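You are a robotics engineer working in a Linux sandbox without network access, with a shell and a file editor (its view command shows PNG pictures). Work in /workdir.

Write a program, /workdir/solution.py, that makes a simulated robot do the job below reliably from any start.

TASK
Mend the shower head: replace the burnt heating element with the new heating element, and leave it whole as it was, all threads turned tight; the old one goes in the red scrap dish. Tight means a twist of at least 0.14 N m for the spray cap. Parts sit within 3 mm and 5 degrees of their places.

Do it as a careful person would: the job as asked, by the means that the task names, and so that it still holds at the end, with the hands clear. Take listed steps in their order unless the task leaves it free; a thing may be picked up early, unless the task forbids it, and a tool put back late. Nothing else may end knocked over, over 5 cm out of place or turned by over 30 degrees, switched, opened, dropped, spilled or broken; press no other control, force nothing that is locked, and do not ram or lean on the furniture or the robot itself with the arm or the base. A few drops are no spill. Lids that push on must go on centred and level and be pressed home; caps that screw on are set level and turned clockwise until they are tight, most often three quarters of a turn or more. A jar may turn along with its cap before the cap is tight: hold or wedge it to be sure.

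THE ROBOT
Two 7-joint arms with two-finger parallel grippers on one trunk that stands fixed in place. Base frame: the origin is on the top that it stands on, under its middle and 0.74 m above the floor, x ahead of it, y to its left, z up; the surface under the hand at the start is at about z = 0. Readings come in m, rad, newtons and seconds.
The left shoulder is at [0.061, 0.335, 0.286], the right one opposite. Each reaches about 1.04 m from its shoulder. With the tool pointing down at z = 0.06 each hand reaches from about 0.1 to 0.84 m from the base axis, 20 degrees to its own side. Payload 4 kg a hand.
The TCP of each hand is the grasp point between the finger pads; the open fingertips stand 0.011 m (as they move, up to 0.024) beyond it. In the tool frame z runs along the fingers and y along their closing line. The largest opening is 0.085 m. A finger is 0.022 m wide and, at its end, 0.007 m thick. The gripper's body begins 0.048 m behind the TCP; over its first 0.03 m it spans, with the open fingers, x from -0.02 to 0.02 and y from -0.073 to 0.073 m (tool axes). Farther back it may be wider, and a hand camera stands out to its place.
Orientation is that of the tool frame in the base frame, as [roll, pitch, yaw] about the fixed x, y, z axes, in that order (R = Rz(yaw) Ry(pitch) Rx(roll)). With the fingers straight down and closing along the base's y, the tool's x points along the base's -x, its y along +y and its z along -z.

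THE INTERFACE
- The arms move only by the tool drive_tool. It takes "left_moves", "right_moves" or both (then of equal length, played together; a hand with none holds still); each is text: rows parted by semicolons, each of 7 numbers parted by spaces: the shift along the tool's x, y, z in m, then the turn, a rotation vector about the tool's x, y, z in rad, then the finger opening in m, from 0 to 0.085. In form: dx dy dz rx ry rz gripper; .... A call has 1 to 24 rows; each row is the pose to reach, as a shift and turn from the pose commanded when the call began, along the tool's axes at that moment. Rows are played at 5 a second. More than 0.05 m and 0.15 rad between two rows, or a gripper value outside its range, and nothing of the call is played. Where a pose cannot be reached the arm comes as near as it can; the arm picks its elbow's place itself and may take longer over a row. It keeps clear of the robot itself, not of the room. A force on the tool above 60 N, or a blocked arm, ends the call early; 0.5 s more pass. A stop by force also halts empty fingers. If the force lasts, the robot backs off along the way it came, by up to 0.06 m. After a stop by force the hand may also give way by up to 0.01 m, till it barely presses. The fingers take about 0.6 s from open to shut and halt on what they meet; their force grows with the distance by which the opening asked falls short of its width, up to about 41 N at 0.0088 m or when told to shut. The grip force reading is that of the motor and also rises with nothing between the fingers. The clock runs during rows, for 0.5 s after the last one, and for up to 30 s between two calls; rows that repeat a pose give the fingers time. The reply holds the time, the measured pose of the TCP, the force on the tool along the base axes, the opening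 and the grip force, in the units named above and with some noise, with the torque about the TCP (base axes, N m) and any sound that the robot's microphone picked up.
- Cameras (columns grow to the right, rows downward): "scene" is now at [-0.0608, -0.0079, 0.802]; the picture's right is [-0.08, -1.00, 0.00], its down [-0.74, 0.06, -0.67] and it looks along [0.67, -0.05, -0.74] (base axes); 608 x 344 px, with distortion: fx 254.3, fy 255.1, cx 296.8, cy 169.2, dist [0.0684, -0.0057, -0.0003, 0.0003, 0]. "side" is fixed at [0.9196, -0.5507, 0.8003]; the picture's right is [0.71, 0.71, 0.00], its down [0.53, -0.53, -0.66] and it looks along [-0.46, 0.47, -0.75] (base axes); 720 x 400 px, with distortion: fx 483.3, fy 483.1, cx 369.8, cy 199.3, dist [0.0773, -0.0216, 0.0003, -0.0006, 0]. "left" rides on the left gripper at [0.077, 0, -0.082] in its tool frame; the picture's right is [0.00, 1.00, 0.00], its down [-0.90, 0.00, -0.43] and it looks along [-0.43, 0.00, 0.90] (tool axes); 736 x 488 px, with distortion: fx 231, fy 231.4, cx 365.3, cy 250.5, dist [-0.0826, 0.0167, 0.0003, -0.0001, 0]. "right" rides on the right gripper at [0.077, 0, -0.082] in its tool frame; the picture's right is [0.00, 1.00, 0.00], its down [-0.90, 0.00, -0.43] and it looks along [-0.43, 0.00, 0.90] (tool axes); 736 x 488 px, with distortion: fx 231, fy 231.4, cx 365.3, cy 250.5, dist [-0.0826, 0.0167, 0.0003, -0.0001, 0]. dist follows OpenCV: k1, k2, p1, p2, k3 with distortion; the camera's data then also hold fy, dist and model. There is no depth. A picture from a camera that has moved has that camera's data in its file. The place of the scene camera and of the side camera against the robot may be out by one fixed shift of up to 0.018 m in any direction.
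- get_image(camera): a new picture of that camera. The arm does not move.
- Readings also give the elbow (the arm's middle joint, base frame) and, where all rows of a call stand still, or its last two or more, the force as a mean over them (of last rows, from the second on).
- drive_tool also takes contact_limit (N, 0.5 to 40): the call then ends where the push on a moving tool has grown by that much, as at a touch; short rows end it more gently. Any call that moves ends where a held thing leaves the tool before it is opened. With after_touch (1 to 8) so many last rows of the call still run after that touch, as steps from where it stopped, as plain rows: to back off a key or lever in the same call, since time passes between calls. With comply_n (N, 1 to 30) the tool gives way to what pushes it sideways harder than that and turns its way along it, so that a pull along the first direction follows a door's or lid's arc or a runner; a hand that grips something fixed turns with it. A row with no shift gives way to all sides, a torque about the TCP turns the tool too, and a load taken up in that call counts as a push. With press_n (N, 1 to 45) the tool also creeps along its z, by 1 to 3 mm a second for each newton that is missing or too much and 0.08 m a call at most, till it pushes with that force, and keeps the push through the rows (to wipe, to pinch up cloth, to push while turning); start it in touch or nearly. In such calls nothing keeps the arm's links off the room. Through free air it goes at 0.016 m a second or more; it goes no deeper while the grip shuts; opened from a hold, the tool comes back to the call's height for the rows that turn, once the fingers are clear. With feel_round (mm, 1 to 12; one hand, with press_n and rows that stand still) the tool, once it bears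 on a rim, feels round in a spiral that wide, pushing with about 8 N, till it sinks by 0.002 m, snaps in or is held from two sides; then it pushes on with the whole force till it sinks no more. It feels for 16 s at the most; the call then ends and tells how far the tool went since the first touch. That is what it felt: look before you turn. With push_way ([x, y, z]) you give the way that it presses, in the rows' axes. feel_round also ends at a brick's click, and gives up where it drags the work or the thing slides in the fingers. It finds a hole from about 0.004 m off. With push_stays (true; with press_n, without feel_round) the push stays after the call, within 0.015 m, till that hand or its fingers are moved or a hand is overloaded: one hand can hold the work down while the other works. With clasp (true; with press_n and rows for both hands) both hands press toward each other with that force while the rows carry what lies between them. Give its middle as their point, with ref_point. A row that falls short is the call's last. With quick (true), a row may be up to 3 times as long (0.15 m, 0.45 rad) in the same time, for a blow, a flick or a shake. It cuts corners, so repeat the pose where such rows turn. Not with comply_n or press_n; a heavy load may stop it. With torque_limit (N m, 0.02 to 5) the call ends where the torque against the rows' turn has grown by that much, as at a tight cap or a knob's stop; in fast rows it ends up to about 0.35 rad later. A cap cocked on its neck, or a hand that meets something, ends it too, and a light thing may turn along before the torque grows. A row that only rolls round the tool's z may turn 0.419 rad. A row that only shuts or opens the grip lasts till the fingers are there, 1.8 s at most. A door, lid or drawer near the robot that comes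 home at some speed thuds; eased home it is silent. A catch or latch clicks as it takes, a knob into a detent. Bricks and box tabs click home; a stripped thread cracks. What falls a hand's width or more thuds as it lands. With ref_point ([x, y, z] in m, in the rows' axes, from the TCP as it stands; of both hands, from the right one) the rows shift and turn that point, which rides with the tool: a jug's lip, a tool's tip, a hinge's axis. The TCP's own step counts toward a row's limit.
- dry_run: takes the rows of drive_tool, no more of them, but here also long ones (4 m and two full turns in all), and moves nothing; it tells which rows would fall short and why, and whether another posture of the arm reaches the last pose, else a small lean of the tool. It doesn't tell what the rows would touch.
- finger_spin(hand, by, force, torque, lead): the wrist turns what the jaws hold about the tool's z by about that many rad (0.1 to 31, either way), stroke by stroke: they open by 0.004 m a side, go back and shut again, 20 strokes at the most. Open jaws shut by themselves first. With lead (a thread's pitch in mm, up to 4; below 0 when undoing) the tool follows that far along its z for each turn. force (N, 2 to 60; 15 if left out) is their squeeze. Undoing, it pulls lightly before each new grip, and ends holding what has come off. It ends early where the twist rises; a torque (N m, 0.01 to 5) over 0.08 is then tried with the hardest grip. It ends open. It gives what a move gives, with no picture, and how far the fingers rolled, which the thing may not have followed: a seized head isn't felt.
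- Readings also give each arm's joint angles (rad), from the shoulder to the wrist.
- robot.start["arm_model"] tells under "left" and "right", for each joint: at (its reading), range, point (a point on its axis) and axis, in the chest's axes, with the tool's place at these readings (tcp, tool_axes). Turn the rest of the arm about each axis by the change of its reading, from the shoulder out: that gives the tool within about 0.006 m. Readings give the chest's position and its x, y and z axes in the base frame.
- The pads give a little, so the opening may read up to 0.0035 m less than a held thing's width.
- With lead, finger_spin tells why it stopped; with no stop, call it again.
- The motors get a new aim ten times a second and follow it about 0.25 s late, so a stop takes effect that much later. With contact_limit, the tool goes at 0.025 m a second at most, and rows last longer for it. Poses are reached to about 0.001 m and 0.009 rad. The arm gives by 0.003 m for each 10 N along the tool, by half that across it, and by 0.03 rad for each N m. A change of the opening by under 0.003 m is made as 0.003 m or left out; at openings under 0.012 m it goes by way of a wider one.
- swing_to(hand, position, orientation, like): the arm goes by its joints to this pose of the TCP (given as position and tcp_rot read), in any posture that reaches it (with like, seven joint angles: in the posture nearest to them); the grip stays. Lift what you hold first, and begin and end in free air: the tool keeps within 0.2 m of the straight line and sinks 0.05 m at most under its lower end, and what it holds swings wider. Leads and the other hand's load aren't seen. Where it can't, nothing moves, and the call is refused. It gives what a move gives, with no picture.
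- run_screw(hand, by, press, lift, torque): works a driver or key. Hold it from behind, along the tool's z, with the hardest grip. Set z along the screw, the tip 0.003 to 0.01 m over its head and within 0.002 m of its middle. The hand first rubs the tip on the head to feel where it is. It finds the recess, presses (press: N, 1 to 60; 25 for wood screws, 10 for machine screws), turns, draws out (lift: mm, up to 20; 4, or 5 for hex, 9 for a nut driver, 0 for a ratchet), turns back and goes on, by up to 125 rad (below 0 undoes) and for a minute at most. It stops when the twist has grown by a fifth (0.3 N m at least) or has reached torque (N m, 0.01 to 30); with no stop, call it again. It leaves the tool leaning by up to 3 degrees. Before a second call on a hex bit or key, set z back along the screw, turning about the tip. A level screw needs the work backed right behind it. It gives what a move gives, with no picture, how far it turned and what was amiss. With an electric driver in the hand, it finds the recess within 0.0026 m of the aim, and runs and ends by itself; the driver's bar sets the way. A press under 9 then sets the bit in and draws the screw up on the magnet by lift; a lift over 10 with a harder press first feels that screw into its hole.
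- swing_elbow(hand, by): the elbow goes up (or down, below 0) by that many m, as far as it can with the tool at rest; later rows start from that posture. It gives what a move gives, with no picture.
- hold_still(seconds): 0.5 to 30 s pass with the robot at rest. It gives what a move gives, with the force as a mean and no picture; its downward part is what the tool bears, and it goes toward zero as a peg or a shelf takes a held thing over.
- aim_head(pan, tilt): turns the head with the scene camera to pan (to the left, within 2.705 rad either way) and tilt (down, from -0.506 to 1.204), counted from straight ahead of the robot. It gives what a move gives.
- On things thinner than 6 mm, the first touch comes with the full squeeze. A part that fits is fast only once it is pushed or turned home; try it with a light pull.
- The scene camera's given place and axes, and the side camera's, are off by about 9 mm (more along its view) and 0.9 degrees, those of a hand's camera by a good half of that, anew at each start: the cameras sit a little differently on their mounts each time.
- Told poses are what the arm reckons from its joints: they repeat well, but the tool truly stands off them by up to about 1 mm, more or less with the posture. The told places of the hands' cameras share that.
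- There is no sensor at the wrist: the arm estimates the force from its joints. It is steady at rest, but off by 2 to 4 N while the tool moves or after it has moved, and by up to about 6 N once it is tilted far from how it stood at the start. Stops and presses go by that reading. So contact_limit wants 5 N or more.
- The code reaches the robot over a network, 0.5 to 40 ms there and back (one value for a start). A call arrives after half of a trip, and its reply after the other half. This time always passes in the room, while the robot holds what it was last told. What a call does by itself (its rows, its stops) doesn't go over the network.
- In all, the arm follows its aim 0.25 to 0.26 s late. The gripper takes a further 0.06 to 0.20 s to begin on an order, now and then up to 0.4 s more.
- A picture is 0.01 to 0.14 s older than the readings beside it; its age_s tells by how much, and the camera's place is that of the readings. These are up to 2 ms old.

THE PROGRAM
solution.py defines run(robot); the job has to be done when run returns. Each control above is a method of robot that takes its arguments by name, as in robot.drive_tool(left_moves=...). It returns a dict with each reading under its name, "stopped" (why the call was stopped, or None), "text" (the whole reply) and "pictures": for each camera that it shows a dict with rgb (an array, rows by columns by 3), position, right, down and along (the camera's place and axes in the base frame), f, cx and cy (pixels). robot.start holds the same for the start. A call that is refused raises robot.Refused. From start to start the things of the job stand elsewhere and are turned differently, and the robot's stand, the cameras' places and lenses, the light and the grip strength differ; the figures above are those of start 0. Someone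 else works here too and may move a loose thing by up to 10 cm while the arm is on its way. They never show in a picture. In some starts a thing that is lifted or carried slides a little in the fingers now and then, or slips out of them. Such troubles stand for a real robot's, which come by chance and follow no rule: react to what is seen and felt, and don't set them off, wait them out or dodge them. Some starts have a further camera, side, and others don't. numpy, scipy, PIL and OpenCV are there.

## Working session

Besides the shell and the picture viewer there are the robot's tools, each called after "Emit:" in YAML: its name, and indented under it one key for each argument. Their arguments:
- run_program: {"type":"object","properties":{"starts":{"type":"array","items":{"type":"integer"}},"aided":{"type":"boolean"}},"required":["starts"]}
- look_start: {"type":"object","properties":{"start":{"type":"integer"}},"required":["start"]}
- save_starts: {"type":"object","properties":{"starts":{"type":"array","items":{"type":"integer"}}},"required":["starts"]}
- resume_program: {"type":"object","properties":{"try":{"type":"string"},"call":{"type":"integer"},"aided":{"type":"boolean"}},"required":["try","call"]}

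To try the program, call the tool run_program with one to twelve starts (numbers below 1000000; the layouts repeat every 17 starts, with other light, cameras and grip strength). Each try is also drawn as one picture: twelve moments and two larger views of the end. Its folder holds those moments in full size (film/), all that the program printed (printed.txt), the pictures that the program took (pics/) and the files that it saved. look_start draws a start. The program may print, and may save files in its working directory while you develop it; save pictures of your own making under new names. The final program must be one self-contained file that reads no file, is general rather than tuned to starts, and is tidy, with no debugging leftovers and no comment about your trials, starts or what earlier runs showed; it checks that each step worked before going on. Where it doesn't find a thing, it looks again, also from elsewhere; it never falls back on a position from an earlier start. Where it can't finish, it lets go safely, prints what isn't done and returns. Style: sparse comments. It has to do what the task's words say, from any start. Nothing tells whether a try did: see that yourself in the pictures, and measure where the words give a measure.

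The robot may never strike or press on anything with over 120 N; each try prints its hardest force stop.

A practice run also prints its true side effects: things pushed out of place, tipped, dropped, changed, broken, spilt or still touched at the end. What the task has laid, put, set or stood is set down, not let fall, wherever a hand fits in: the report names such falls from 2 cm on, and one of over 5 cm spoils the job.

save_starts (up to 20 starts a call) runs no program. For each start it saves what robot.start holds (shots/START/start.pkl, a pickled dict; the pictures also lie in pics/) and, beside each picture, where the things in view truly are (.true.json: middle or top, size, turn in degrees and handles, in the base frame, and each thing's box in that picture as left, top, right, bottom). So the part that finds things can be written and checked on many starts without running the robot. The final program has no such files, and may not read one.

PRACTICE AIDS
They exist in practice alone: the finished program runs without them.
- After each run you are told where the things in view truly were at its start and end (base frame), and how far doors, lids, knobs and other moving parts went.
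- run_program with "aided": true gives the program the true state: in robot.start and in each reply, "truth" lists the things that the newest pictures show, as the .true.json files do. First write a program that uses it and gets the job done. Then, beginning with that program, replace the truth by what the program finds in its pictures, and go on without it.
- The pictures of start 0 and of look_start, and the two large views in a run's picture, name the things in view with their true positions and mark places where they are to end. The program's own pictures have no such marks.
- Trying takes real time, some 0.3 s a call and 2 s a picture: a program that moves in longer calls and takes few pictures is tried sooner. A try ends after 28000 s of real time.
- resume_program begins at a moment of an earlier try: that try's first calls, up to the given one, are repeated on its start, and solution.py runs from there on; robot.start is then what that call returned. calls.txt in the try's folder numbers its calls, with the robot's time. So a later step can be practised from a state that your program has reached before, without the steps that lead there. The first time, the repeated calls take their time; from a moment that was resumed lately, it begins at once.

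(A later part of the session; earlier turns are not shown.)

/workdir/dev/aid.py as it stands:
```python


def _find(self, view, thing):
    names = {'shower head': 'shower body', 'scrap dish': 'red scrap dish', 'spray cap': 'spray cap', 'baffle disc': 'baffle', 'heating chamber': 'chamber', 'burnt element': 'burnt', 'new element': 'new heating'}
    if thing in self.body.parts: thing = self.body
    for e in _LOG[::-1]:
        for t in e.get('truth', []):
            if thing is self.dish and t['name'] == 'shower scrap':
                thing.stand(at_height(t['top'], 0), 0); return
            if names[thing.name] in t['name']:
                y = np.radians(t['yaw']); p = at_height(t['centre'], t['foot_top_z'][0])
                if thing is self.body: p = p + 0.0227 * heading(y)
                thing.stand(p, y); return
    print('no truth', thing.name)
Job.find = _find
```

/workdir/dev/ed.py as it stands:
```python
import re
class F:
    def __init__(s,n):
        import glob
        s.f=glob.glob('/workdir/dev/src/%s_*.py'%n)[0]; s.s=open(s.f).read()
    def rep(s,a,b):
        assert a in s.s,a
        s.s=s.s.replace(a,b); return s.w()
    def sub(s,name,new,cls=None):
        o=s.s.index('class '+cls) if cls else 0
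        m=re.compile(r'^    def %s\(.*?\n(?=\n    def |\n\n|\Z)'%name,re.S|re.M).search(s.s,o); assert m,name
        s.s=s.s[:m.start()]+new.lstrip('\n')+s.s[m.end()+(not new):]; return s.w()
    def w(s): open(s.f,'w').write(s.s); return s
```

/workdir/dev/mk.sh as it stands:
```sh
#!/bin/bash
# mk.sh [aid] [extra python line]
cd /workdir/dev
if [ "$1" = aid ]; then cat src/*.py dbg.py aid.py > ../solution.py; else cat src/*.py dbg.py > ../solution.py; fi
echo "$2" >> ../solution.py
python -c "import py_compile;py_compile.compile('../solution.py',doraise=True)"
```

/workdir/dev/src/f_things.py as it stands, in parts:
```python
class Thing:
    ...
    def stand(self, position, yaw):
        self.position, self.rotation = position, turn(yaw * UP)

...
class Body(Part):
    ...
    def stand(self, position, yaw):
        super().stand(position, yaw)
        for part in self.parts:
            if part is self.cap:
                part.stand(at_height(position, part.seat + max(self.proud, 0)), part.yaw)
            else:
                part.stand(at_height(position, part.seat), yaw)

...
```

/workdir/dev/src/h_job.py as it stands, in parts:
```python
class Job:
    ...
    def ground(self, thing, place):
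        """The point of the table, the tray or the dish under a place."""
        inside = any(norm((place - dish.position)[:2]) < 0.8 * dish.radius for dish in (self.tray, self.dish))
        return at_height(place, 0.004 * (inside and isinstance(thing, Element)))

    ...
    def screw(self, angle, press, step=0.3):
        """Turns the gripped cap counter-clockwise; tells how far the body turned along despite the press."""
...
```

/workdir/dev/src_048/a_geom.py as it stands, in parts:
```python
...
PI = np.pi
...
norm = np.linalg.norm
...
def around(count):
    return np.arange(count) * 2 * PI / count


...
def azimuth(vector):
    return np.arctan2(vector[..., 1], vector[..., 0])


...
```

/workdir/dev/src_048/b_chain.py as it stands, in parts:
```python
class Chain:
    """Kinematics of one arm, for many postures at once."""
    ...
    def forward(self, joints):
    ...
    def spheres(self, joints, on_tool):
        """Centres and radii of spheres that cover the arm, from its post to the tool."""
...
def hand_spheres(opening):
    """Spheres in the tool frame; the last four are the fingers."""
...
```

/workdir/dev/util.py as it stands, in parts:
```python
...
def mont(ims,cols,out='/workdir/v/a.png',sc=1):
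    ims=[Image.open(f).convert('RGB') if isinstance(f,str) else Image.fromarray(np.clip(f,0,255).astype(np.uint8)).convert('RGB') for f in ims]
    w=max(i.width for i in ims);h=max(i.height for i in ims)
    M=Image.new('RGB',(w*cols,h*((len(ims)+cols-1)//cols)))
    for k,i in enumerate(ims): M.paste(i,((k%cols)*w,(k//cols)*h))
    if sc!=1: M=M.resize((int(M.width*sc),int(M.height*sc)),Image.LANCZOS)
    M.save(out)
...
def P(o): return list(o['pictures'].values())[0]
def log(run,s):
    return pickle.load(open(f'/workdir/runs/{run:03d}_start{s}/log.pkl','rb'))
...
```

```bash
cd /workdir/dev && cat > audit.py <<'E'
import pickle,glob,sys,numpy as np
for d in sorted(glob.glob('/workdir/runs/*/log.pkl')):
    n=d.split('/')[3]
    if not int(sys.argv[1])<=int(n[:3])<=int(sys.argv[-1]): continue
    S,L=pickle.load(open(d,'rb'));seen={};out=[]
    for k,e in enumerate(L,1):
        for t in e.get('truth',[]):
            m=t['name']
            if 'centre' not in t or any(w in m for w in('shower body','element','spray cap','baffle','chamber')): continue
            c=np.r_[t['centre'],t.get('yaw',0)/1000];o=seen.setdefault(m,[])
            if all(abs(c-x).max()>.004 for x in o):
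                if len(o)>=1+(m=='guava'): out.append(f"{k} {m} {(1000*(c-o[0])).round()} {'/'.join(e['who'][:4])}")
                o.append(c)
    if out: print(n,'; '.join(out[:3]))
E
python audit.py 33 49 | head -20; python - <<'E'
import numpy as np
np.set_printoptions(precision=2,suppress=True,linewidth=200)
R=np.load('swings.npy');dt=R[:,3];dq=R[:,9:]
print('bow>',[(b,int((R[:,4]>b).sum())) for b in (.05,.1,.15,.2,.25)],'sink>',[(b,int((R[:,5]>b).sum())) for b in (.02,.035,.05)])
from scipy.optimize import least_squares
def model(x): return x[0]+np.maximum((dq*x[1:8]).max(1),x[8])
x=least_squares(lambda x:model(x)-dt,np.r_[.5,[2.5]*7,1],loss='cauchy',f_scale=.1).x;print(x)
res=dt-model(x);print(np.percentile(res,[.1,1,10,50,90,99,99.9]))
for r,e in list(zip(R[res>.6],res[res>.6]))[:25]: print(r[:3].astype(int),r[3:6],r[8].round(2),e.round(1))
print((res>.6).sum(),'bow>.2 res',np.sort(res[R[:,4]>.2])[::3])
print('like miss',np.percentile(R[:,8],[50,90,99,100]))
E
```

```text
034_start110 421 red scrap dish [ 2. 17.  0. 12.] mount/tighten/screw/twist
049_start148 194 red scrap dish [-20. -25.   0.  -8.] remove/pull/hold_down/go; 194 shower leaflet [-156.  -36.   57.   70.] remove/pull/hold_down/go; 195 shower leaflet [-210.   95.    0.   90.] remove/pull/hold_down/go
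bow> [(0.05, 721), (0.1, 515), (0.15, 364), (0.2, 253), (0.25, 124)] sink> [(0.02, 19), (0.035, 2), (0.05, 0)]
[0.74 2.62 2.54 2.51 2.53 2.87 2.9  2.87 0.07]
[-0.38 -0.21 -0.09  0.    0.22  1.05  2.21]
[ 33 102  28] [4.36 0.11 0.  ] 0.61 1.4
[ 33 102 195] [1.83 0.   0.  ] 0.01 0.8
[ 33 102 372] [2.04 0.   0.  ] 0.01 0.8
[ 33 103 136] [5.17 0.22 0.  ] 0.22 0.9
[ 33 103 335] [9.19 0.32 0.  ] 0.04 0.8
[ 33 104  25] [2.36 0.01 0.  ] 0.01 0.8
[ 33 104  27] [6.27 0.28 0.  ] 0.32 1.3
[ 33 104 226] [2.44 0.   0.  ] 0.02 0.8
[ 33 106   8] [5.08 0.13 0.  ] 0.31 0.7
[ 33 106  28] [4.26 0.1  0.  ] 0.62 1.4
[ 33 106 180] [1.97 0.   0.  ] 0.0 0.7
[ 33 106 356] [7.26 0.27 0.  ] 0.24 1.1
[ 33 107 220] [6.46 0.22 0.  ] 0.03 2.3
[ 33 107 245] [4.77 0.22 0.  ] 0.18 0.8
[ 33 107 246] [1.85 0.   0.  ] 0.01 0.8
[ 33 107 277] [7.5  0.26 0.  ] 0.01 0.7
[ 33 107 287] [2.13 0.01 0.  ] 0.01 0.7
[ 33 107 306] [3.48 0.03 0.  ] 0.02 0.8
[ 33 108  27] [5.26 0.24 0.  ] 0.26 0.6
[ 33 108 183] [2.57 0.01 0.  ] 0.01 0.7
[ 33 109 145] [6.56 0.32 0.  ] 0.27 0.9
[ 33 109 146] [3.   0.01 0.  ] 0.05 0.7
[ 33 109 180] [7.47 0.34 0.  ] 0.06 1.9
[ 33 109 230] [1.91 0.   0.  ] 0.01 0.6
[ 33 110   7] [8.58 0.   0.  ] 0.05 0.7
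188 bow>.2 res [-0.46 -0.25 -0.22 -0.21 -0.2  -0.19 -0.18 -0.18 -0.17 -0.16 -0.15 -0.14 -0.14 -0.13 -0.12 -0.11 -0.11 -0.1  -0.07 -0.06 -0.06 -0.05 -0.04 -0.04 -0.03 -0.02 -0.01 -0.01  0.    0.01  0.02  0.03  0.04
  0.05  0.07  0.08  0.09  0.11  0.13  0.15  0.17  0.2   0.21  0.22  0.24  0.27  0.29  0.31  0.34  0.34  0.35  0.35  0.37  0.37  0.38  0.39  0.41  0.42  0.46  0.47  0.49  0.51  0.52  0.55  0.56  0.57
  0.58  0.59  0.61  0.64  0.67  0.7   0.78  0.81  0.83  0.88  0.96  1.05  1.09  1.21  1.36  1.76  1.89  2.19  2.67]
like miss [0.02 0.12 0.3  1.64]
```

```bash
cd /workdir/dev && cat > t42.py <<'E'
from off import *
import sys
out=[]
for d in sorted(glob.glob('/workdir/runs/*/log.pkl')):
    n=d.split('/')[3]
    if int(n[:3]) not in map(int,sys.argv[1:]): continue
    S,L=pickle.load(open(d,'rb'));C={s:Chain(S,s) for s in('left','right')}
    for k,e in enumerate(L,1):
        if e['control']=='swing_to':
            h=e['args']['hand'];q=np.array([e[h+'_joint angles'],e['args']['like']]);c,_=C[h].spheres(q,hand_spheres(.05));g=norm(c[0]-c[1],axis=1)
            out.append((round(g.max(),3),n[9:],k,int(g.argmax()),e['who'][-4],str(q.round(1).tolist())))
out.sort(reverse=True);print(np.percentile([o[0] for o in out],[50,90,99]))
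for o in out[:8]: print(*o)
E
python t42.py 38 48 49
```

```text
[0.003 0.007 0.01 ]
0.073 140 84 29 set_down [[-0.0, 1.1, -0.0, 0.9, -0.4, 1.1, 1.4], [-0.1, 1.0, 0.0, 1.0, -0.5, 1.2, 1.8]]
0.049 124 5 6 raise_hands [[-1.3, 0.0, -1.6, 0.9, 0.0, 1.9, 0.0], [0.3, -0.0, 0.0, 1.0, -0.0, 1.9, 0.0]]
0.022 131 28 6 overlook [[-0.4, 0.0, -0.6, 1.0, -0.0, 1.7, 0.0], [0.3, -0.0, 0.0, 1.0, -0.0, 1.7, 0.0]]
0.021 154 299 37 approach [[1.4, 0.4, 0.0, 1.7, 0.0, 1.0, 1.4], [1.4, 0.4, -0.0, 1.7, 0.0, 1.0, 1.4]]
0.019 147 198 6 hold_down [[-0.6, -0.0, -0.3, 0.9, -0.0, 1.9, 0.1], [0.0, -0.0, 0.3, 0.9, -0.0, 1.9, 0.1]]
0.018 147 28 6 overlook [[-0.3, 0.0, -0.5, 1.0, -0.0, 1.7, 0.0], [0.2, -0.0, 0.0, 1.0, -0.0, 1.7, 0.0]]
0.018 130 29 6 overlook [[-0.3, 0.0, -0.6, 1.0, 0.0, 1.7, -0.0], [0.3, -0.0, 0.0, 1.0, -0.0, 1.7, 0.0]]
0.018 111 28 6 overlook [[-0.2, 0.0, -0.5, 1.0, 0.0, 1.7, 0.0], [0.3, -0.0, 0.0, 1.0, -0.0, 1.7, 0.0]]
```

```bash
cd /workdir/dev && python - <<'E'
from ed import F
b=F('b')
b.rep('''    def slack(self, joints):''','''    def pieces(self, a, b):
        """Cuts a joint move into nearly straight pieces, as the robot takes another way where one bows far."""
        tcp = self.forward(np.linspace(a, b, 9))[0]
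        bow = norm(tcp - np.linspace(tcp[0], tcp[-1], 9), axis=1).max()
        return np.linspace(a, b, int(np.sqrt(bow / 0.025)) + 2)[1:]

    def slack(self, joints):''')
e=F('e')
e.rep("                return nodes[path[1:]]\n","                return np.concatenate([self.chain.pieces(nodes[a], nodes[b]) for a, b in zip(path, path[1:])])\n")
h=F('h')
h.rep('''        for _ in range(17):
            # At''','''        for _ in range(38):
            # At''')
h.rep("self.screw(0.6, 25) > 0.25","self.screw(0.3, 25, 0.15) > 0.12")
h.rep("return thing.stand(self.ground(thing, place), thing.yaw)","return thing.stand(self.ground(thing, place), azimuth(place))")
f=F('f')
f.rep("self.yaw + around(6) / 2 - PI / 2,","self.yaw + np.linspace(-1.3, 1.3, 6),")
E
./mk.sh x ""; python - <<'E'
from util import *
for r,ss in ((48,range(132,144)),(49,range(144,155))):
  for s in ss:
    S,L=log(r,s);y=[(t['yaw']) for e in L if 'unscrew' in e['who'] for t in e['truth'] if t['name']=='shower body']
    n=sum('unscrew' in e['who'] and 'twist' in e['who'] for e in L)
    y2=[(t['yaw']) for e in L if 'tighten' in e['who'] for t in e['truth'] if t['name']=='shower body']
    if y: print(s,n,int(y[-1]-y[0]),int(y2[-1]-y2[0]),end=' | ')
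E
```

```text
132 3 13 -16 | 133 3 11 -10 | 134 3 7 -7 | 135 3 4 -17 | 136 3 11 -17 | 137 3 12 -9 | 138 5 10 -13 | 139 3 11 -15 | 141 3 15 -11 | 142 3 9 -15 | 143 3 10 -13 | 144 3 12 -9 | 145 3 13 -11 | 146 3 8 -11 | 147 3 9 -21 | 148 3 17 -15 | 149 3 7 -10 | 150 3 9 -10 | 151 3 15 -14 | 152 3 18 -16 | 153 3 8 -10 | 154 3 7 -9 | 
```

Emit:
run_program:
  starts: [148,155,156,157,158,159,160,161,162,163,164,165]
  aided: true

```text
start 148: the program ran to its end; ended at 676 s after 439 calls; force stops 0; side effects: none; picture: runs/050_start148/film.png
truly, at the start (base frame, m): shower body middle [0.616, -0.154, 0.033], turned 5.0 degrees; new heating element middle [0.816, -0.163, 0.026], turned -4.0 degrees; spray cap middle [0.639, -0.153, 0.084], turned 5.0 degrees; shower scrap top [0.422, -0.22, 0.004], turned -1.0 degrees; shower leaflet middle [0.695, 0.164, 0.133], turned -2.0 degrees; red scrap dish middle [0.422, -0.22, 0.013], turned -1.0 degrees
truly, at the end (base frame, m): shower body middle [0.587, -0.154, 0.033], turned 4.0 degrees; new heating element middle [0.609, -0.153, 0.058], turned 4.0 degrees; spray cap middle [0.609, -0.153, 0.084], turned 2.0 degrees; burnt heating element middle [0.423, -0.219, 0.026], turned 23.0 degrees; shower scrap top [0.422, -0.22, 0.004], turned -1.0 degrees
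truly, parts that move: kitchen light switch slides from 0 (shut) to 4 (open) mm: -0 at the start, -0 to -0 on the way, -0 at the end
The new element is in, the shower head is shut tight and the burnt element is in the dish.
cpu 62

start 155: the program ran to its end; ended at 659 s after 462 calls; force stops 0; side effects: none; picture: runs/050_start155/film.png
truly, at the start (base frame, m): shower body middle [0.577, -0.024, 0.033], turned 31.0 degrees; new heating element middle [0.673, 0.204, 0.026], turned 10.0 degrees; spray cap middle [0.596, -0.012, 0.084], turned 31.0 degrees; shower scrap top [0.363, -0.089, 0.004], turned 55.0 degrees; shower leaflet middle [0.308, 0.275, 0.133], turned 32.0 degrees; red scrap dish middle [0.363, -0.089, 0.013], turned 55.0 degrees; small green tray middle [0.673, 0.204, 0.006], turned 10.0 degrees
truly, at the end (base frame, m): shower body middle [0.576, -0.025, 0.033], turned 32.0 degrees; new heating element middle [0.595, -0.013, 0.058], turned 32.0 degrees; spray cap middle [0.595, -0.013, 0.084], turned 32.0 degrees; burnt heating element middle [0.366, -0.088, 0.026], turned 0.0 degrees; shower scrap top [0.363, -0.089, 0.004], turned 55.0 degrees
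truly, parts that move: syrup box flap turns from 0 (shut) to 150 (open) degrees: 4 at the start, 4 to 4 on the way, 4 at the end; kitchen light switch slides from 0 (shut) to 4 (open) mm: -0 at the start, -0 to -0 on the way, -0 at the end
   > 312 unload/bear_down/order stopped in row 4 (left hand): the held thing left the tool; the commanded pose is now the measured one
  T@356 mount/insert/check_grasp
Trouble: the spray cap slid in the fingers.
The new element is in, the shower head is shut tight and the burnt element is in the dish.
cpu 32

start 156: the program ran to its end; ended at 863 s after 492 calls; force stops 0; side effects: none; picture: runs/050_start156/film.png
truly, at the start (base frame, m): shower body middle [0.534, -0.041, 0.033], turned 24.0 degrees; new heating element middle [0.663, 0.177, 0.026], turned 49.0 degrees; spray cap middle [0.555, -0.032, 0.084], turned 24.0 degrees; shower scrap top [0.375, -0.134, 0.004], turned 45.0 degrees; shower leaflet middle [0.319, 0.283, 0.133], turned 39.0 degrees; red scrap dish middle [0.375, -0.134, 0.013], turned 45.0 degrees; small green tray middle [0.663, 0.177, 0.006], turned 49.0 degrees
truly, at the end (base frame, m): shower body middle [0.535, -0.041, 0.033], turned 24.0 degrees; new heating element middle [0.556, -0.031, 0.058], turned 24.0 degrees; spray cap middle [0.556, -0.031, 0.084], turned 17.0 degrees; burnt heating element middle [0.376, -0.134, 0.026], turned 23.0 degrees; shower scrap top [0.375, -0.134, 0.004], turned 45.0 degrees
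truly, parts that move: syrup box flap turns from 0 (shut) to 150 (open) degrees: 4 at the start, 4 to 4 on the way, 4 at the end
  T@191 remove/pull/hold_down/go/route
Trouble: the left arm finds no free way.
The new element is in, the shower head is shut tight and the burnt element is in the dish.
cpu 111

start 157: the program ran to its end; ended at 729 s after 435 calls; force stops 0; side effects: none; picture: runs/050_start157/film.png
truly, at the start (base frame, m): shower body middle [0.611, -0.252, 0.033], turned -39.0 degrees; new heating element middle [0.872, -0.235, 0.026], turned 29.0 degrees; spray cap middle [0.629, -0.266, 0.084], turned -39.0 degrees; shower scrap top [0.428, -0.21, 0.004], turned 8.0 degrees; red scrap dish middle [0.428, -0.21, 0.013], turned 8.0 degrees; shower leaflet middle [0.672, 0.142, 0.133], turned -8.0 degrees
truly, at the end (base frame, m): shower body middle [0.611, -0.252, 0.033], turned -38.0 degrees; new heating element middle [0.629, -0.266, 0.058], turned -38.0 degrees; spray cap middle [0.629, -0.266, 0.084], turned -39.0 degrees; burnt heating element middle [0.428, -0.208, 0.026], turned 68.0 degrees; shower scrap top [0.428, -0.21, 0.004], turned 8.0 degrees
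truly, parts that move: kitchen light switch slides from 0 (shut) to 4 (open) mm: -0 at the start, -0 to -0 on the way, -0 at the end
The new element is in, the shower head is shut tight and the burnt element is in the dish.
cpu 50

start 158: the program ran to its end; ended at 645 s after 439 calls; force stops 0; side effects: none; picture: runs/050_start158/film.png
truly, at the start (base frame, m): shower body middle [0.539, -0.006, 0.033], turned 37.0 degrees; new heating element middle [0.694, 0.209, 0.026], turned 47.0 degrees; spray cap middle [0.557, 0.008, 0.084], turned 37.0 degrees; shower scrap top [0.354, -0.084, 0.004], turned 54.0 degrees; shower leaflet middle [0.328, 0.284, 0.133], turned 46.0 degrees; red scrap dish middle [0.354, -0.084, 0.013], turned 54.0 degrees; small green tray middle [0.694, 0.209, 0.006], turned 47.0 degrees
truly, at the end (base frame, m): shower body middle [0.539, -0.006, 0.033], turned 36.0 degrees; new heating element middle [0.557, 0.008, 0.058], turned 36.0 degrees; spray cap middle [0.557, 0.008, 0.084], turned 35.0 degrees; burnt heating element middle [0.355, -0.084, 0.026], turned 0.0 degrees; shower scrap top [0.354, -0.084, 0.004], turned 54.0 degrees
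truly, parts that move: syrup box flap turns from 0 (shut) to 150 (open) degrees: 4 at the start, 4 to 4 on the way, 4 at the end
The new element is in, the shower head is shut tight and the burnt element is in the dish.
cpu 28

start 159: the program ran to its end; ended at 721 s after 464 calls; force stops 0; side effects: none; picture: runs/050_start159/film.png
truly, at the start (base frame, m): shower body middle [0.639, -0.153, 0.033], turned -9.0 degrees; new heating element middle [0.88, -0.184, 0.026], turned 11.0 degrees; spray cap middle [0.661, -0.156, 0.084], turned -9.0 degrees; shower scrap top [0.446, -0.186, 0.004], turned -6.0 degrees; red scrap dish middle [0.446, -0.186, 0.013], turned -6.0 degrees; shower leaflet middle [0.682, 0.169, 0.133], turned 8.0 degrees
truly, at the end (base frame, m): shower body middle [0.639, -0.152, 0.033], turned -9.0 degrees; new heating element middle [0.662, -0.156, 0.058], turned -9.0 degrees; spray cap middle [0.662, -0.156, 0.084], turned -8.0 degrees; burnt heating element middle [0.448, -0.187, 0.026], turned 0.0 degrees; shower scrap top [0.446, -0.186, 0.004], turned -6.0 degrees
truly, parts that move: kitchen light switch slides from 0 (shut) to 4 (open) mm: -0 at the start, -0 to -0 on the way, -0 at the end
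The new element is in, the shower head is shut tight and the burnt element is in the dish.
cpu 68

start 160: the program ran to its end; ended at 631 s after 415 calls; force stops 0; side effects: none; picture: runs/050_start160/film.png
truly, at the start (base frame, m): shower body middle [0.325, 0.27, 0.033], turned 123.0 degrees; new heating element middle [0.203, 0.498, 0.026], turned 64.0 degrees; spray cap middle [0.312, 0.289, 0.084], turned 123.0 degrees; shower scrap top [0.207, 0.074, 0.004], turned 93.0 degrees; red scrap dish middle [0.207, 0.074, 0.013], turned 93.0 degrees; small green tray middle [0.203, 0.498, 0.006], turned 64.0 degrees
truly, at the end (base frame, m): shower body middle [0.323, 0.273, 0.033], turned 114.0 degrees; new heating element middle [0.313, 0.294, 0.058], turned 114.0 degrees; spray cap middle [0.313, 0.294, 0.084], turned 111.0 degrees; burnt heating element middle [0.209, 0.075, 0.026], turned 45.0 degrees; shower scrap top [0.207, 0.074, 0.004], turned 93.0 degrees
The new element is in, the shower head is shut tight and the burnt element is in the dish.
cpu 24

start 161: the program ran to its end; ended at 701 s after 466 calls; force stops 0; side effects: none; picture: runs/050_start161/film.png
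truly, at the start (base frame, m): shower body middle [0.616, -0.266, 0.033], turned -40.0 degrees; new heating element middle [0.829, -0.216, 0.026], turned 9.0 degrees; spray cap middle [0.634, -0.281, 0.084], turned -40.0 degrees; shower scrap top [0.426, -0.194, 0.004], turned 4.0 degrees; shower leaflet middle [0.654, 0.193, 0.133], turned 18.0 degrees; red scrap dish middle [0.426, -0.194, 0.013], turned 4.0 degrees
truly, at the end (base frame, m): shower body middle [0.617, -0.265, 0.033], turned -40.0 degrees; new heating element middle [0.635, -0.28, 0.058], turned -40.0 degrees; spray cap middle [0.635, -0.28, 0.084], turned -44.0 degrees; burnt heating element middle [0.427, -0.195, 0.026], turned -68.0 degrees; shower scrap top [0.426, -0.194, 0.004], turned 4.0 degrees
truly, parts that move: kitchen light switch slides from 0 (shut) to 4 (open) mm: -0 at the start, -0 to -0 on the way, -0 at the end
   > 340 unload/bear_down/order stopped in row 4 (right hand): the held thing left the tool; the commanded pose is now the measured one
The new element is in, the shower head is shut tight and the burnt element is in the dish.
cpu 41

start 162: the program ran to its end; ended at 728 s after 465 calls; force stops 0; side effects: none; picture: runs/050_start162/film.png
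truly, at the start (base frame, m): shower body middle [0.663, -0.21, 0.033], turned 1.0 degrees; new heating element middle [0.879, -0.189, 0.026], turned -7.0 degrees; spray cap middle [0.685, -0.21, 0.084], turned 1.0 degrees; shower scrap top [0.427, -0.2, 0.004], turned 3.0 degrees; shower leaflet middle [0.661, 0.126, 0.133], turned -10.0 degrees; red scrap dish middle [0.427, -0.2, 0.013], turned 3.0 degrees
truly, at the end (base frame, m): shower body middle [0.662, -0.21, 0.033], turned 1.0 degrees; new heating element middle [0.685, -0.209, 0.058], turned 1.0 degrees; spray cap middle [0.685, -0.209, 0.084], turned -8.0 degrees; burnt heating element middle [0.428, -0.198, 0.026], turned 45.0 degrees; shower scrap top [0.427, -0.2, 0.004], turned 3.0 degrees
truly, parts that move: kitchen light switch slides from 0 (shut) to 4 (open) mm: -0 at the start, -0 to -0 on the way, -0 at the end
The new element is in, the shower head is shut tight and the burnt element is in the dish.
cpu 60

start 163: the program ran to its end; ended at 587 s after 368 calls; force stops 0; side effects: none; picture: runs/050_start163/film.png
truly, at the start (base frame, m): shower body middle [0.319, -0.266, 0.033], turned -30.0 degrees; new heating element middle [0.558, -0.183, 0.026], turned -34.0 degrees; spray cap middle [0.338, -0.278, 0.084], turned -30.0 degrees; shower scrap top [0.124, -0.164, 0.004], turned 18.0 degrees; small green tray middle [0.558, -0.183, 0.006], turned -34.0 degrees; shower leaflet middle [0.356, 0.159, 0.133], turned 16.0 degrees; yellow t-shirt middle [0.8, -0.088, 0.022], its own corners (two of the hem, then the upper outer ends) [[0.823, -0.139, 0.003], [0.794, -0.084, 0.002], [0.862, -0.056, 0.001], [0.685, -0.132, 0.002]], the middle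 of its top edge [0.765, -0.043, 0.002], 22% lying open
truly, at the end (base frame, m): shower body middle [0.322, -0.262, 0.033], turned -32.0 degrees; new heating element middle [0.341, -0.274, 0.058], turned -32.0 degrees; spray cap middle [0.341, -0.274, 0.084], turned -38.0 degrees; burnt heating element middle [0.125, -0.162, 0.026], turned 67.0 degrees; shower scrap top [0.124, -0.164, 0.004], turned 18.0 degrees; guava middle [0.511, 0.737, 0.395], turned -90.0 degrees
truly, parts that move: kitchen light switch slides from 0 (shut) to 4 (open) mm: -0 at the start, -0 to -0 on the way, -0 at the end
The new element is in, the shower head is shut tight and the burnt element is in the dish.
cpu 27

start 164: the program ran to its end; ended at 531 s after 217 calls; force stops 0; side effects: none; picture: runs/050_start164/film.png
truly, at the start (base frame, m): shower body middle [0.636, -0.15, 0.033], turned -29.0 degrees; new heating element middle [0.855, -0.295, 0.026], turned 15.0 degrees; spray cap middle [0.656, -0.161, 0.084], turned -29.0 degrees; shower scrap top [0.442, -0.223, 0.004], turned -21.0 degrees; shower leaflet middle [0.669, 0.139, 0.133], turned -17.0 degrees; red scrap dish middle [0.442, -0.223, 0.013], turned -21.0 degrees
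truly, at the end (base frame, m): shower body middle [0.459, -0.05, 0.033], turned -23.0 degrees; baffle disc middle [0.48, -0.058, 0.092], turned -21.0 degrees; new heating element middle [0.661, -0.06, 0.022], turned 15.0 degrees; heating chamber middle [0.48, -0.059, 0.065], turned -23.0 degrees; spray cap middle [0.533, -0.109, 0.064], turned -174.0 degrees; shower scrap top [0.442, -0.223, 0.004], turned -21.0 degrees
truly, parts that move: kitchen light switch slides from 0 (shut) to 4 (open) mm: -0 at the start, -0 to -0 on the way, -0 at the end
   > 135 go/swing/order stopped (right hand): the held thing left the tool; the commanded pose is now the measured one
  T@135 park/set_down/go/swing/order
Trouble: the spray cap slipped out.
  locate 147 spray cap [ 0.5151 -0.0922  0.049 ] [ 0.5922 -0.5803  0.5591] 1.6
  T@148 recover/take/approach/choose
Trouble: the right hand has no room to get there.
  locate 160 spray cap [ 0.5551 -0.132   0.1153] [-0.5353  0.5216  0.6644] 0.76
  T@161 recover/take/approach/choose
Trouble: the right hand has no room to get there.
  locate 173 spray cap [ 0.5149 -0.0925  0.0488] [ 0.593  -0.578   0.5606] 1.62
  T@174 recover/take/approach/choose
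Trouble: the right hand has no room to get there.
  locate 186 spray cap [ 0.5553 -0.1318  0.1154] [-0.5318  0.5237  0.6655] 0.68
  T@187 recover/take/approach/choose
Trouble: the right hand has no room to get there.
  locate 199 spray cap [ 0.5148 -0.0922  0.0488] [ 0.593  -0.5782  0.5605] 1.62
  T@200 recover/take/approach/choose
Trouble: the right hand has no room to get there.
  locate 212 spray cap [ 0.5552 -0.1321  0.1154] [-0.5343  0.5216  0.6652] 0.74
  T@213 let_go/recover/take/approach/choose
Stopped because the right hand has no room to get there. Not done: take out the spray cap; take out the baffle disc; take out the heating chamber; take out the burnt element; put in the new element; put in the heating chamber; put in the baffle disc; put in the spray cap; put the shower head back; clear the hands
cpu 167

start 165: the program ran to its end; ended at 753 s after 440 calls; force stops 0; side effects: none; picture: runs/050_start165/film.png
truly, at the start (base frame, m): shower body middle [0.616, -0.155, 0.033], turned 5.0 degrees; new heating element middle [0.816, -0.164, 0.026], turned -4.0 degrees; spray cap middle [0.639, -0.153, 0.084], turned 5.0 degrees; shower scrap top [0.422, -0.22, 0.004], turned -1.0 degrees; shower leaflet middle [0.695, 0.164, 0.133], turned -2.0 degrees; red scrap dish middle [0.422, -0.22, 0.013], turned -1.0 degrees
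truly, at the end (base frame, m): shower body middle [0.617, -0.155, 0.033], turned 4.0 degrees; new heating element middle [0.639, -0.153, 0.058], turned 5.0 degrees; spray cap middle [0.639, -0.153, 0.084], turned -141.0 degrees; burnt heating element middle [0.423, -0.219, 0.026], turned 23.0 degrees; shower scrap top [0.422, -0.22, 0.004], turned -1.0 degrees
truly, parts that move: kitchen light switch slides from 0 (shut) to 4 (open) mm: -0 at the start, -0 to -0 on the way, -0 at the end
   > 131 unscrew/move/order stopped in row 6 (right hand): the held thing left the tool; the commanded pose is now the measured one
  T@131 remove/unscrew/move/order
Trouble: the spray cap slipped out.
  locate 144 spray cap [ 0.48   -0.0584  0.06  ] [0.0028 0.0007 1.    ] 1.86
The new element is in, the shower head is shut tight and the burnt element is in the dish.
cpu 107
```

```bash
cd /workdir/dev && python events.py 50 | cut -c1-250; python audit.py 50 | cut -c1-300; cat forces.py | head -30; python forces.py 50 | cut -c1-200 | head -30
```

```text
050_start155 354 mount/swing C[ 0  0 11]
050_start159 391 mount/move C[0 1 4]
050_start164 135 remov/swing OUT
050_start165 131 remov/move OUT; 158 remov/move MOVED B[-14 -11   0   1]
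import sys,os
from lg import *
for d in sorted(glob.glob('/workdir/runs/*/log.pkl')):
    n=d.split('/')[3]; r=int(n[:3])
    if r<int(sys.argv[1]): continue
    S,L=pickle.load(open(d,'rb'));o=[]
    for k,e in enumerate(L):
        side='left' if 'left_moves' in e['args'] else 'right'
        if 'heard: pop' in e['text']: o.append('pop>%.0f'%-L[k-1][side+'_force'][2]+' g%.0f'%L[k-1][side+'_grasp_force'])
        if 'heard: snap' in e['text']: o.append('snap<%s'%e['args'].get('press_n'))
    print(n,*o)
050_start148 pop>16 g38 pop>6 g38 snap<22.0 snap<32.48571428571429
050_start155 pop>19 g42 pop>5 g43 snap<22.0 snap<26.571428571428573
050_start156 pop>14 g45 pop>3 g44 snap<16.45 snap<26.400000000000002
050_start157 pop>20 g44 pop>4 g44 snap<16.266666666666666 snap<26.571428571428573
050_start158 pop>13 g48 pop>-1 g47 snap<22.0 snap<26.357142857142858
050_start159 pop>22 g48 pop>7 g48 snap<16.575 snap<26.228571428571428
050_start160 pop>24 g38 pop>7 g38 snap<22.0 snap<38.84285714285714
050_start161 pop>23 g43 pop>5 g43 snap<22.0 snap<32.74285714285714
050_start162 pop>21 g42 pop>2 g43 snap<16.525 snap<32.714285714285715
050_start163 pop>8 g40 pop>4 g40 snap<22.0 snap<15.866666666666665
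050_start164
050_start165 pop>12 g38 pop>4 g39 snap<22.0 snap<22.0
```

```bash
cd /workdir/dev && python - <<'E'
from util import *
S,L=log(50,165)
for k in [130,131,132]+list(range(152,162)):
    e=L[k-1];print(k,e['who'][-3:-1],np.round(e['right_position'],3),[(t['name'][:8],t['centre'],t['yaw'],t['tilt']) for t in e['truth'] if t['name'] in('shower body','spray cap')],[l[:30] for l in e['text'].splitlines() if 'heard' in l])
S,L=log(50,164)
mont([P(e)['rgb'] for e in L[141:147] if e['pictures']][-2:],2,sc=.8)
E
```

```text
130 ['watch_body', 'look'] [ 0.481 -0.057  0.123] [('shower b', [0.459, -0.063, 0.033], 14.0, 0), ('spray ca', [0.482, -0.057, 0.089], -126.0, 0)] []
131 ['unscrew', 'move'] [ 0.48  -0.058  0.169] [('shower b', [0.458, -0.064, 0.033], 14.0, 0), ('spray ca', [0.48, -0.059, 0.089], -129.0, 0)] []
132 ['withdraw', 'grip'] [ 0.48  -0.058  0.169] [('shower b', [0.458, -0.064, 0.033], 14.0, 0), ('spray ca', [0.48, -0.059, 0.089], -129.0, 0)] []
152 ['settle', 'move'] [ 0.479 -0.058  0.123] [('shower b', [0.458, -0.064, 0.033], 14.0, 0), ('spray ca', [0.48, -0.059, 0.089], -129.0, 0)] []
153 ['settle', 'move'] [ 0.48  -0.059  0.123] [('shower b', [0.458, -0.064, 0.033], 14.0, 0), ('spray ca', [0.48, -0.059, 0.089], -129.0, 0)] []
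154 ['settle', 'move'] [ 0.48  -0.059  0.123] [('shower b', [0.458, -0.064, 0.033], 14.0, 0), ('spray ca', [0.48, -0.059, 0.089], -129.0, 0)] []
155 ['close_on', 'grip'] [ 0.48  -0.058  0.123] [('shower b', [0.458, -0.064, 0.033], 14.0, 0), ('spray ca', [0.48, -0.059, 0.089], -129.0, 0)] []
156 ['screw', 'twist'] [ 0.483 -0.055  0.122] [('shower b', [0.464, -0.066, 0.032], 28.0, 0), ('spray ca', [0.484, -0.055, 0.089], -113.0, 0)] []
157 ['watch_body', 'look'] [ 0.483 -0.055  0.122] [('shower b', [0.464, -0.066, 0.032], 28.0, 0), ('spray ca', [0.484, -0.055, 0.089], -113.0, 0)] []
158 ['unscrew', 'move'] [ 0.48  -0.058  0.171] [('shower b', [0.45, -0.077, 0.033], 29.0, 0), ('spray ca', [0.48, -0.059, 0.138], -112.0, 1)] []
159 ['go', 'swing'] [ 0.524 -0.14   0.199] [('shower b', [0.45, -0.077, 0.033], 29.0, 0), ('spray ca', [0.523, -0.14, 0.165], -111.0, 1)] []
160 ['go', 'swing'] [ 0.586 -0.21   0.097] [('shower b', [0.45, -0.077, 0.033], 29.0, 0), ('spray ca', [0.585, -0.211, 0.064], -112.0, 1)] []
161 ['set_down', 'look'] [ 0.586 -0.21   0.097] [('shower b', [0.45, -0.077, 0.033], 29.0, 0), ('spray ca', [0.585, -0.211, 0.064], -112.0, 1)] []
```

View /workdir/v/a.png

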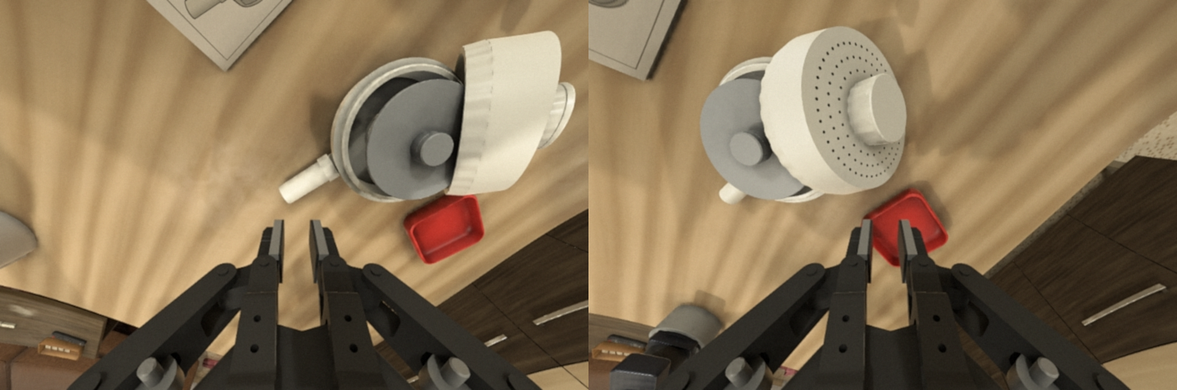

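```bash
cd /workdir/dev && cp -r src src_050 2>/dev/null; ls; wc -l src/*.py; cat mk.sh
```

```text
aid.py
audit.py
base.py
cal.py
dbg.py
draw.py
e1.py
e10.py
e2.py
e3.py
e4.py
e5.py
e6.py
e7.py
e8.py
e9.py
ed.py
events.py
forces.py
g1.txt
g2.txt
geo.py
h7.py
ih.py
lg.py
mk.sh
model.py
off.py
s1.py
seen.py
shares.py
src
src_028
src_033
src_034
src_038
src_048
src_050
swings.npy
t1.py
t10.py
t11.py
t12.py
t13.py
t14.py
t15.py
t16.py
t17.py
t18.py
t19.py
t2.py
t20.py
t21.py
t22.py
t23.py
t24.py
t25.py
t26.py
t27.py
t28.py
t29.py
t3.py
t30.py
t31.py
t32.py
t33.py
t34.py
t35.py
t36.py
t37.py
t38.py
t39.py
t4.py
t40.py
t41.py
t42.py
t5.py
t6.py
t7.py
t8.py
t9.py
util.py
vt.py
x.py
   76 src/a_geom.py
  111 src/b_chain.py
  125 src/c_view.py
  137 src/cz_match.py
   67 src/d_space.py
  319 src/e_arm.py
  272 src/f_things.py
  572 src/h_job.py
 1679 total
#!/bin/bash
# mk.sh [aid] [extra python line]
cd /workdir/dev
if [ "$1" = aid ]; then cat src/*.py dbg.py aid.py > ../solution.py; else cat src/*.py dbg.py > ../solution.py; fi
echo "$2" >> ../solution.py
python -c "import py_compile;py_compile.compile('../solution.py',doraise=True)"
```

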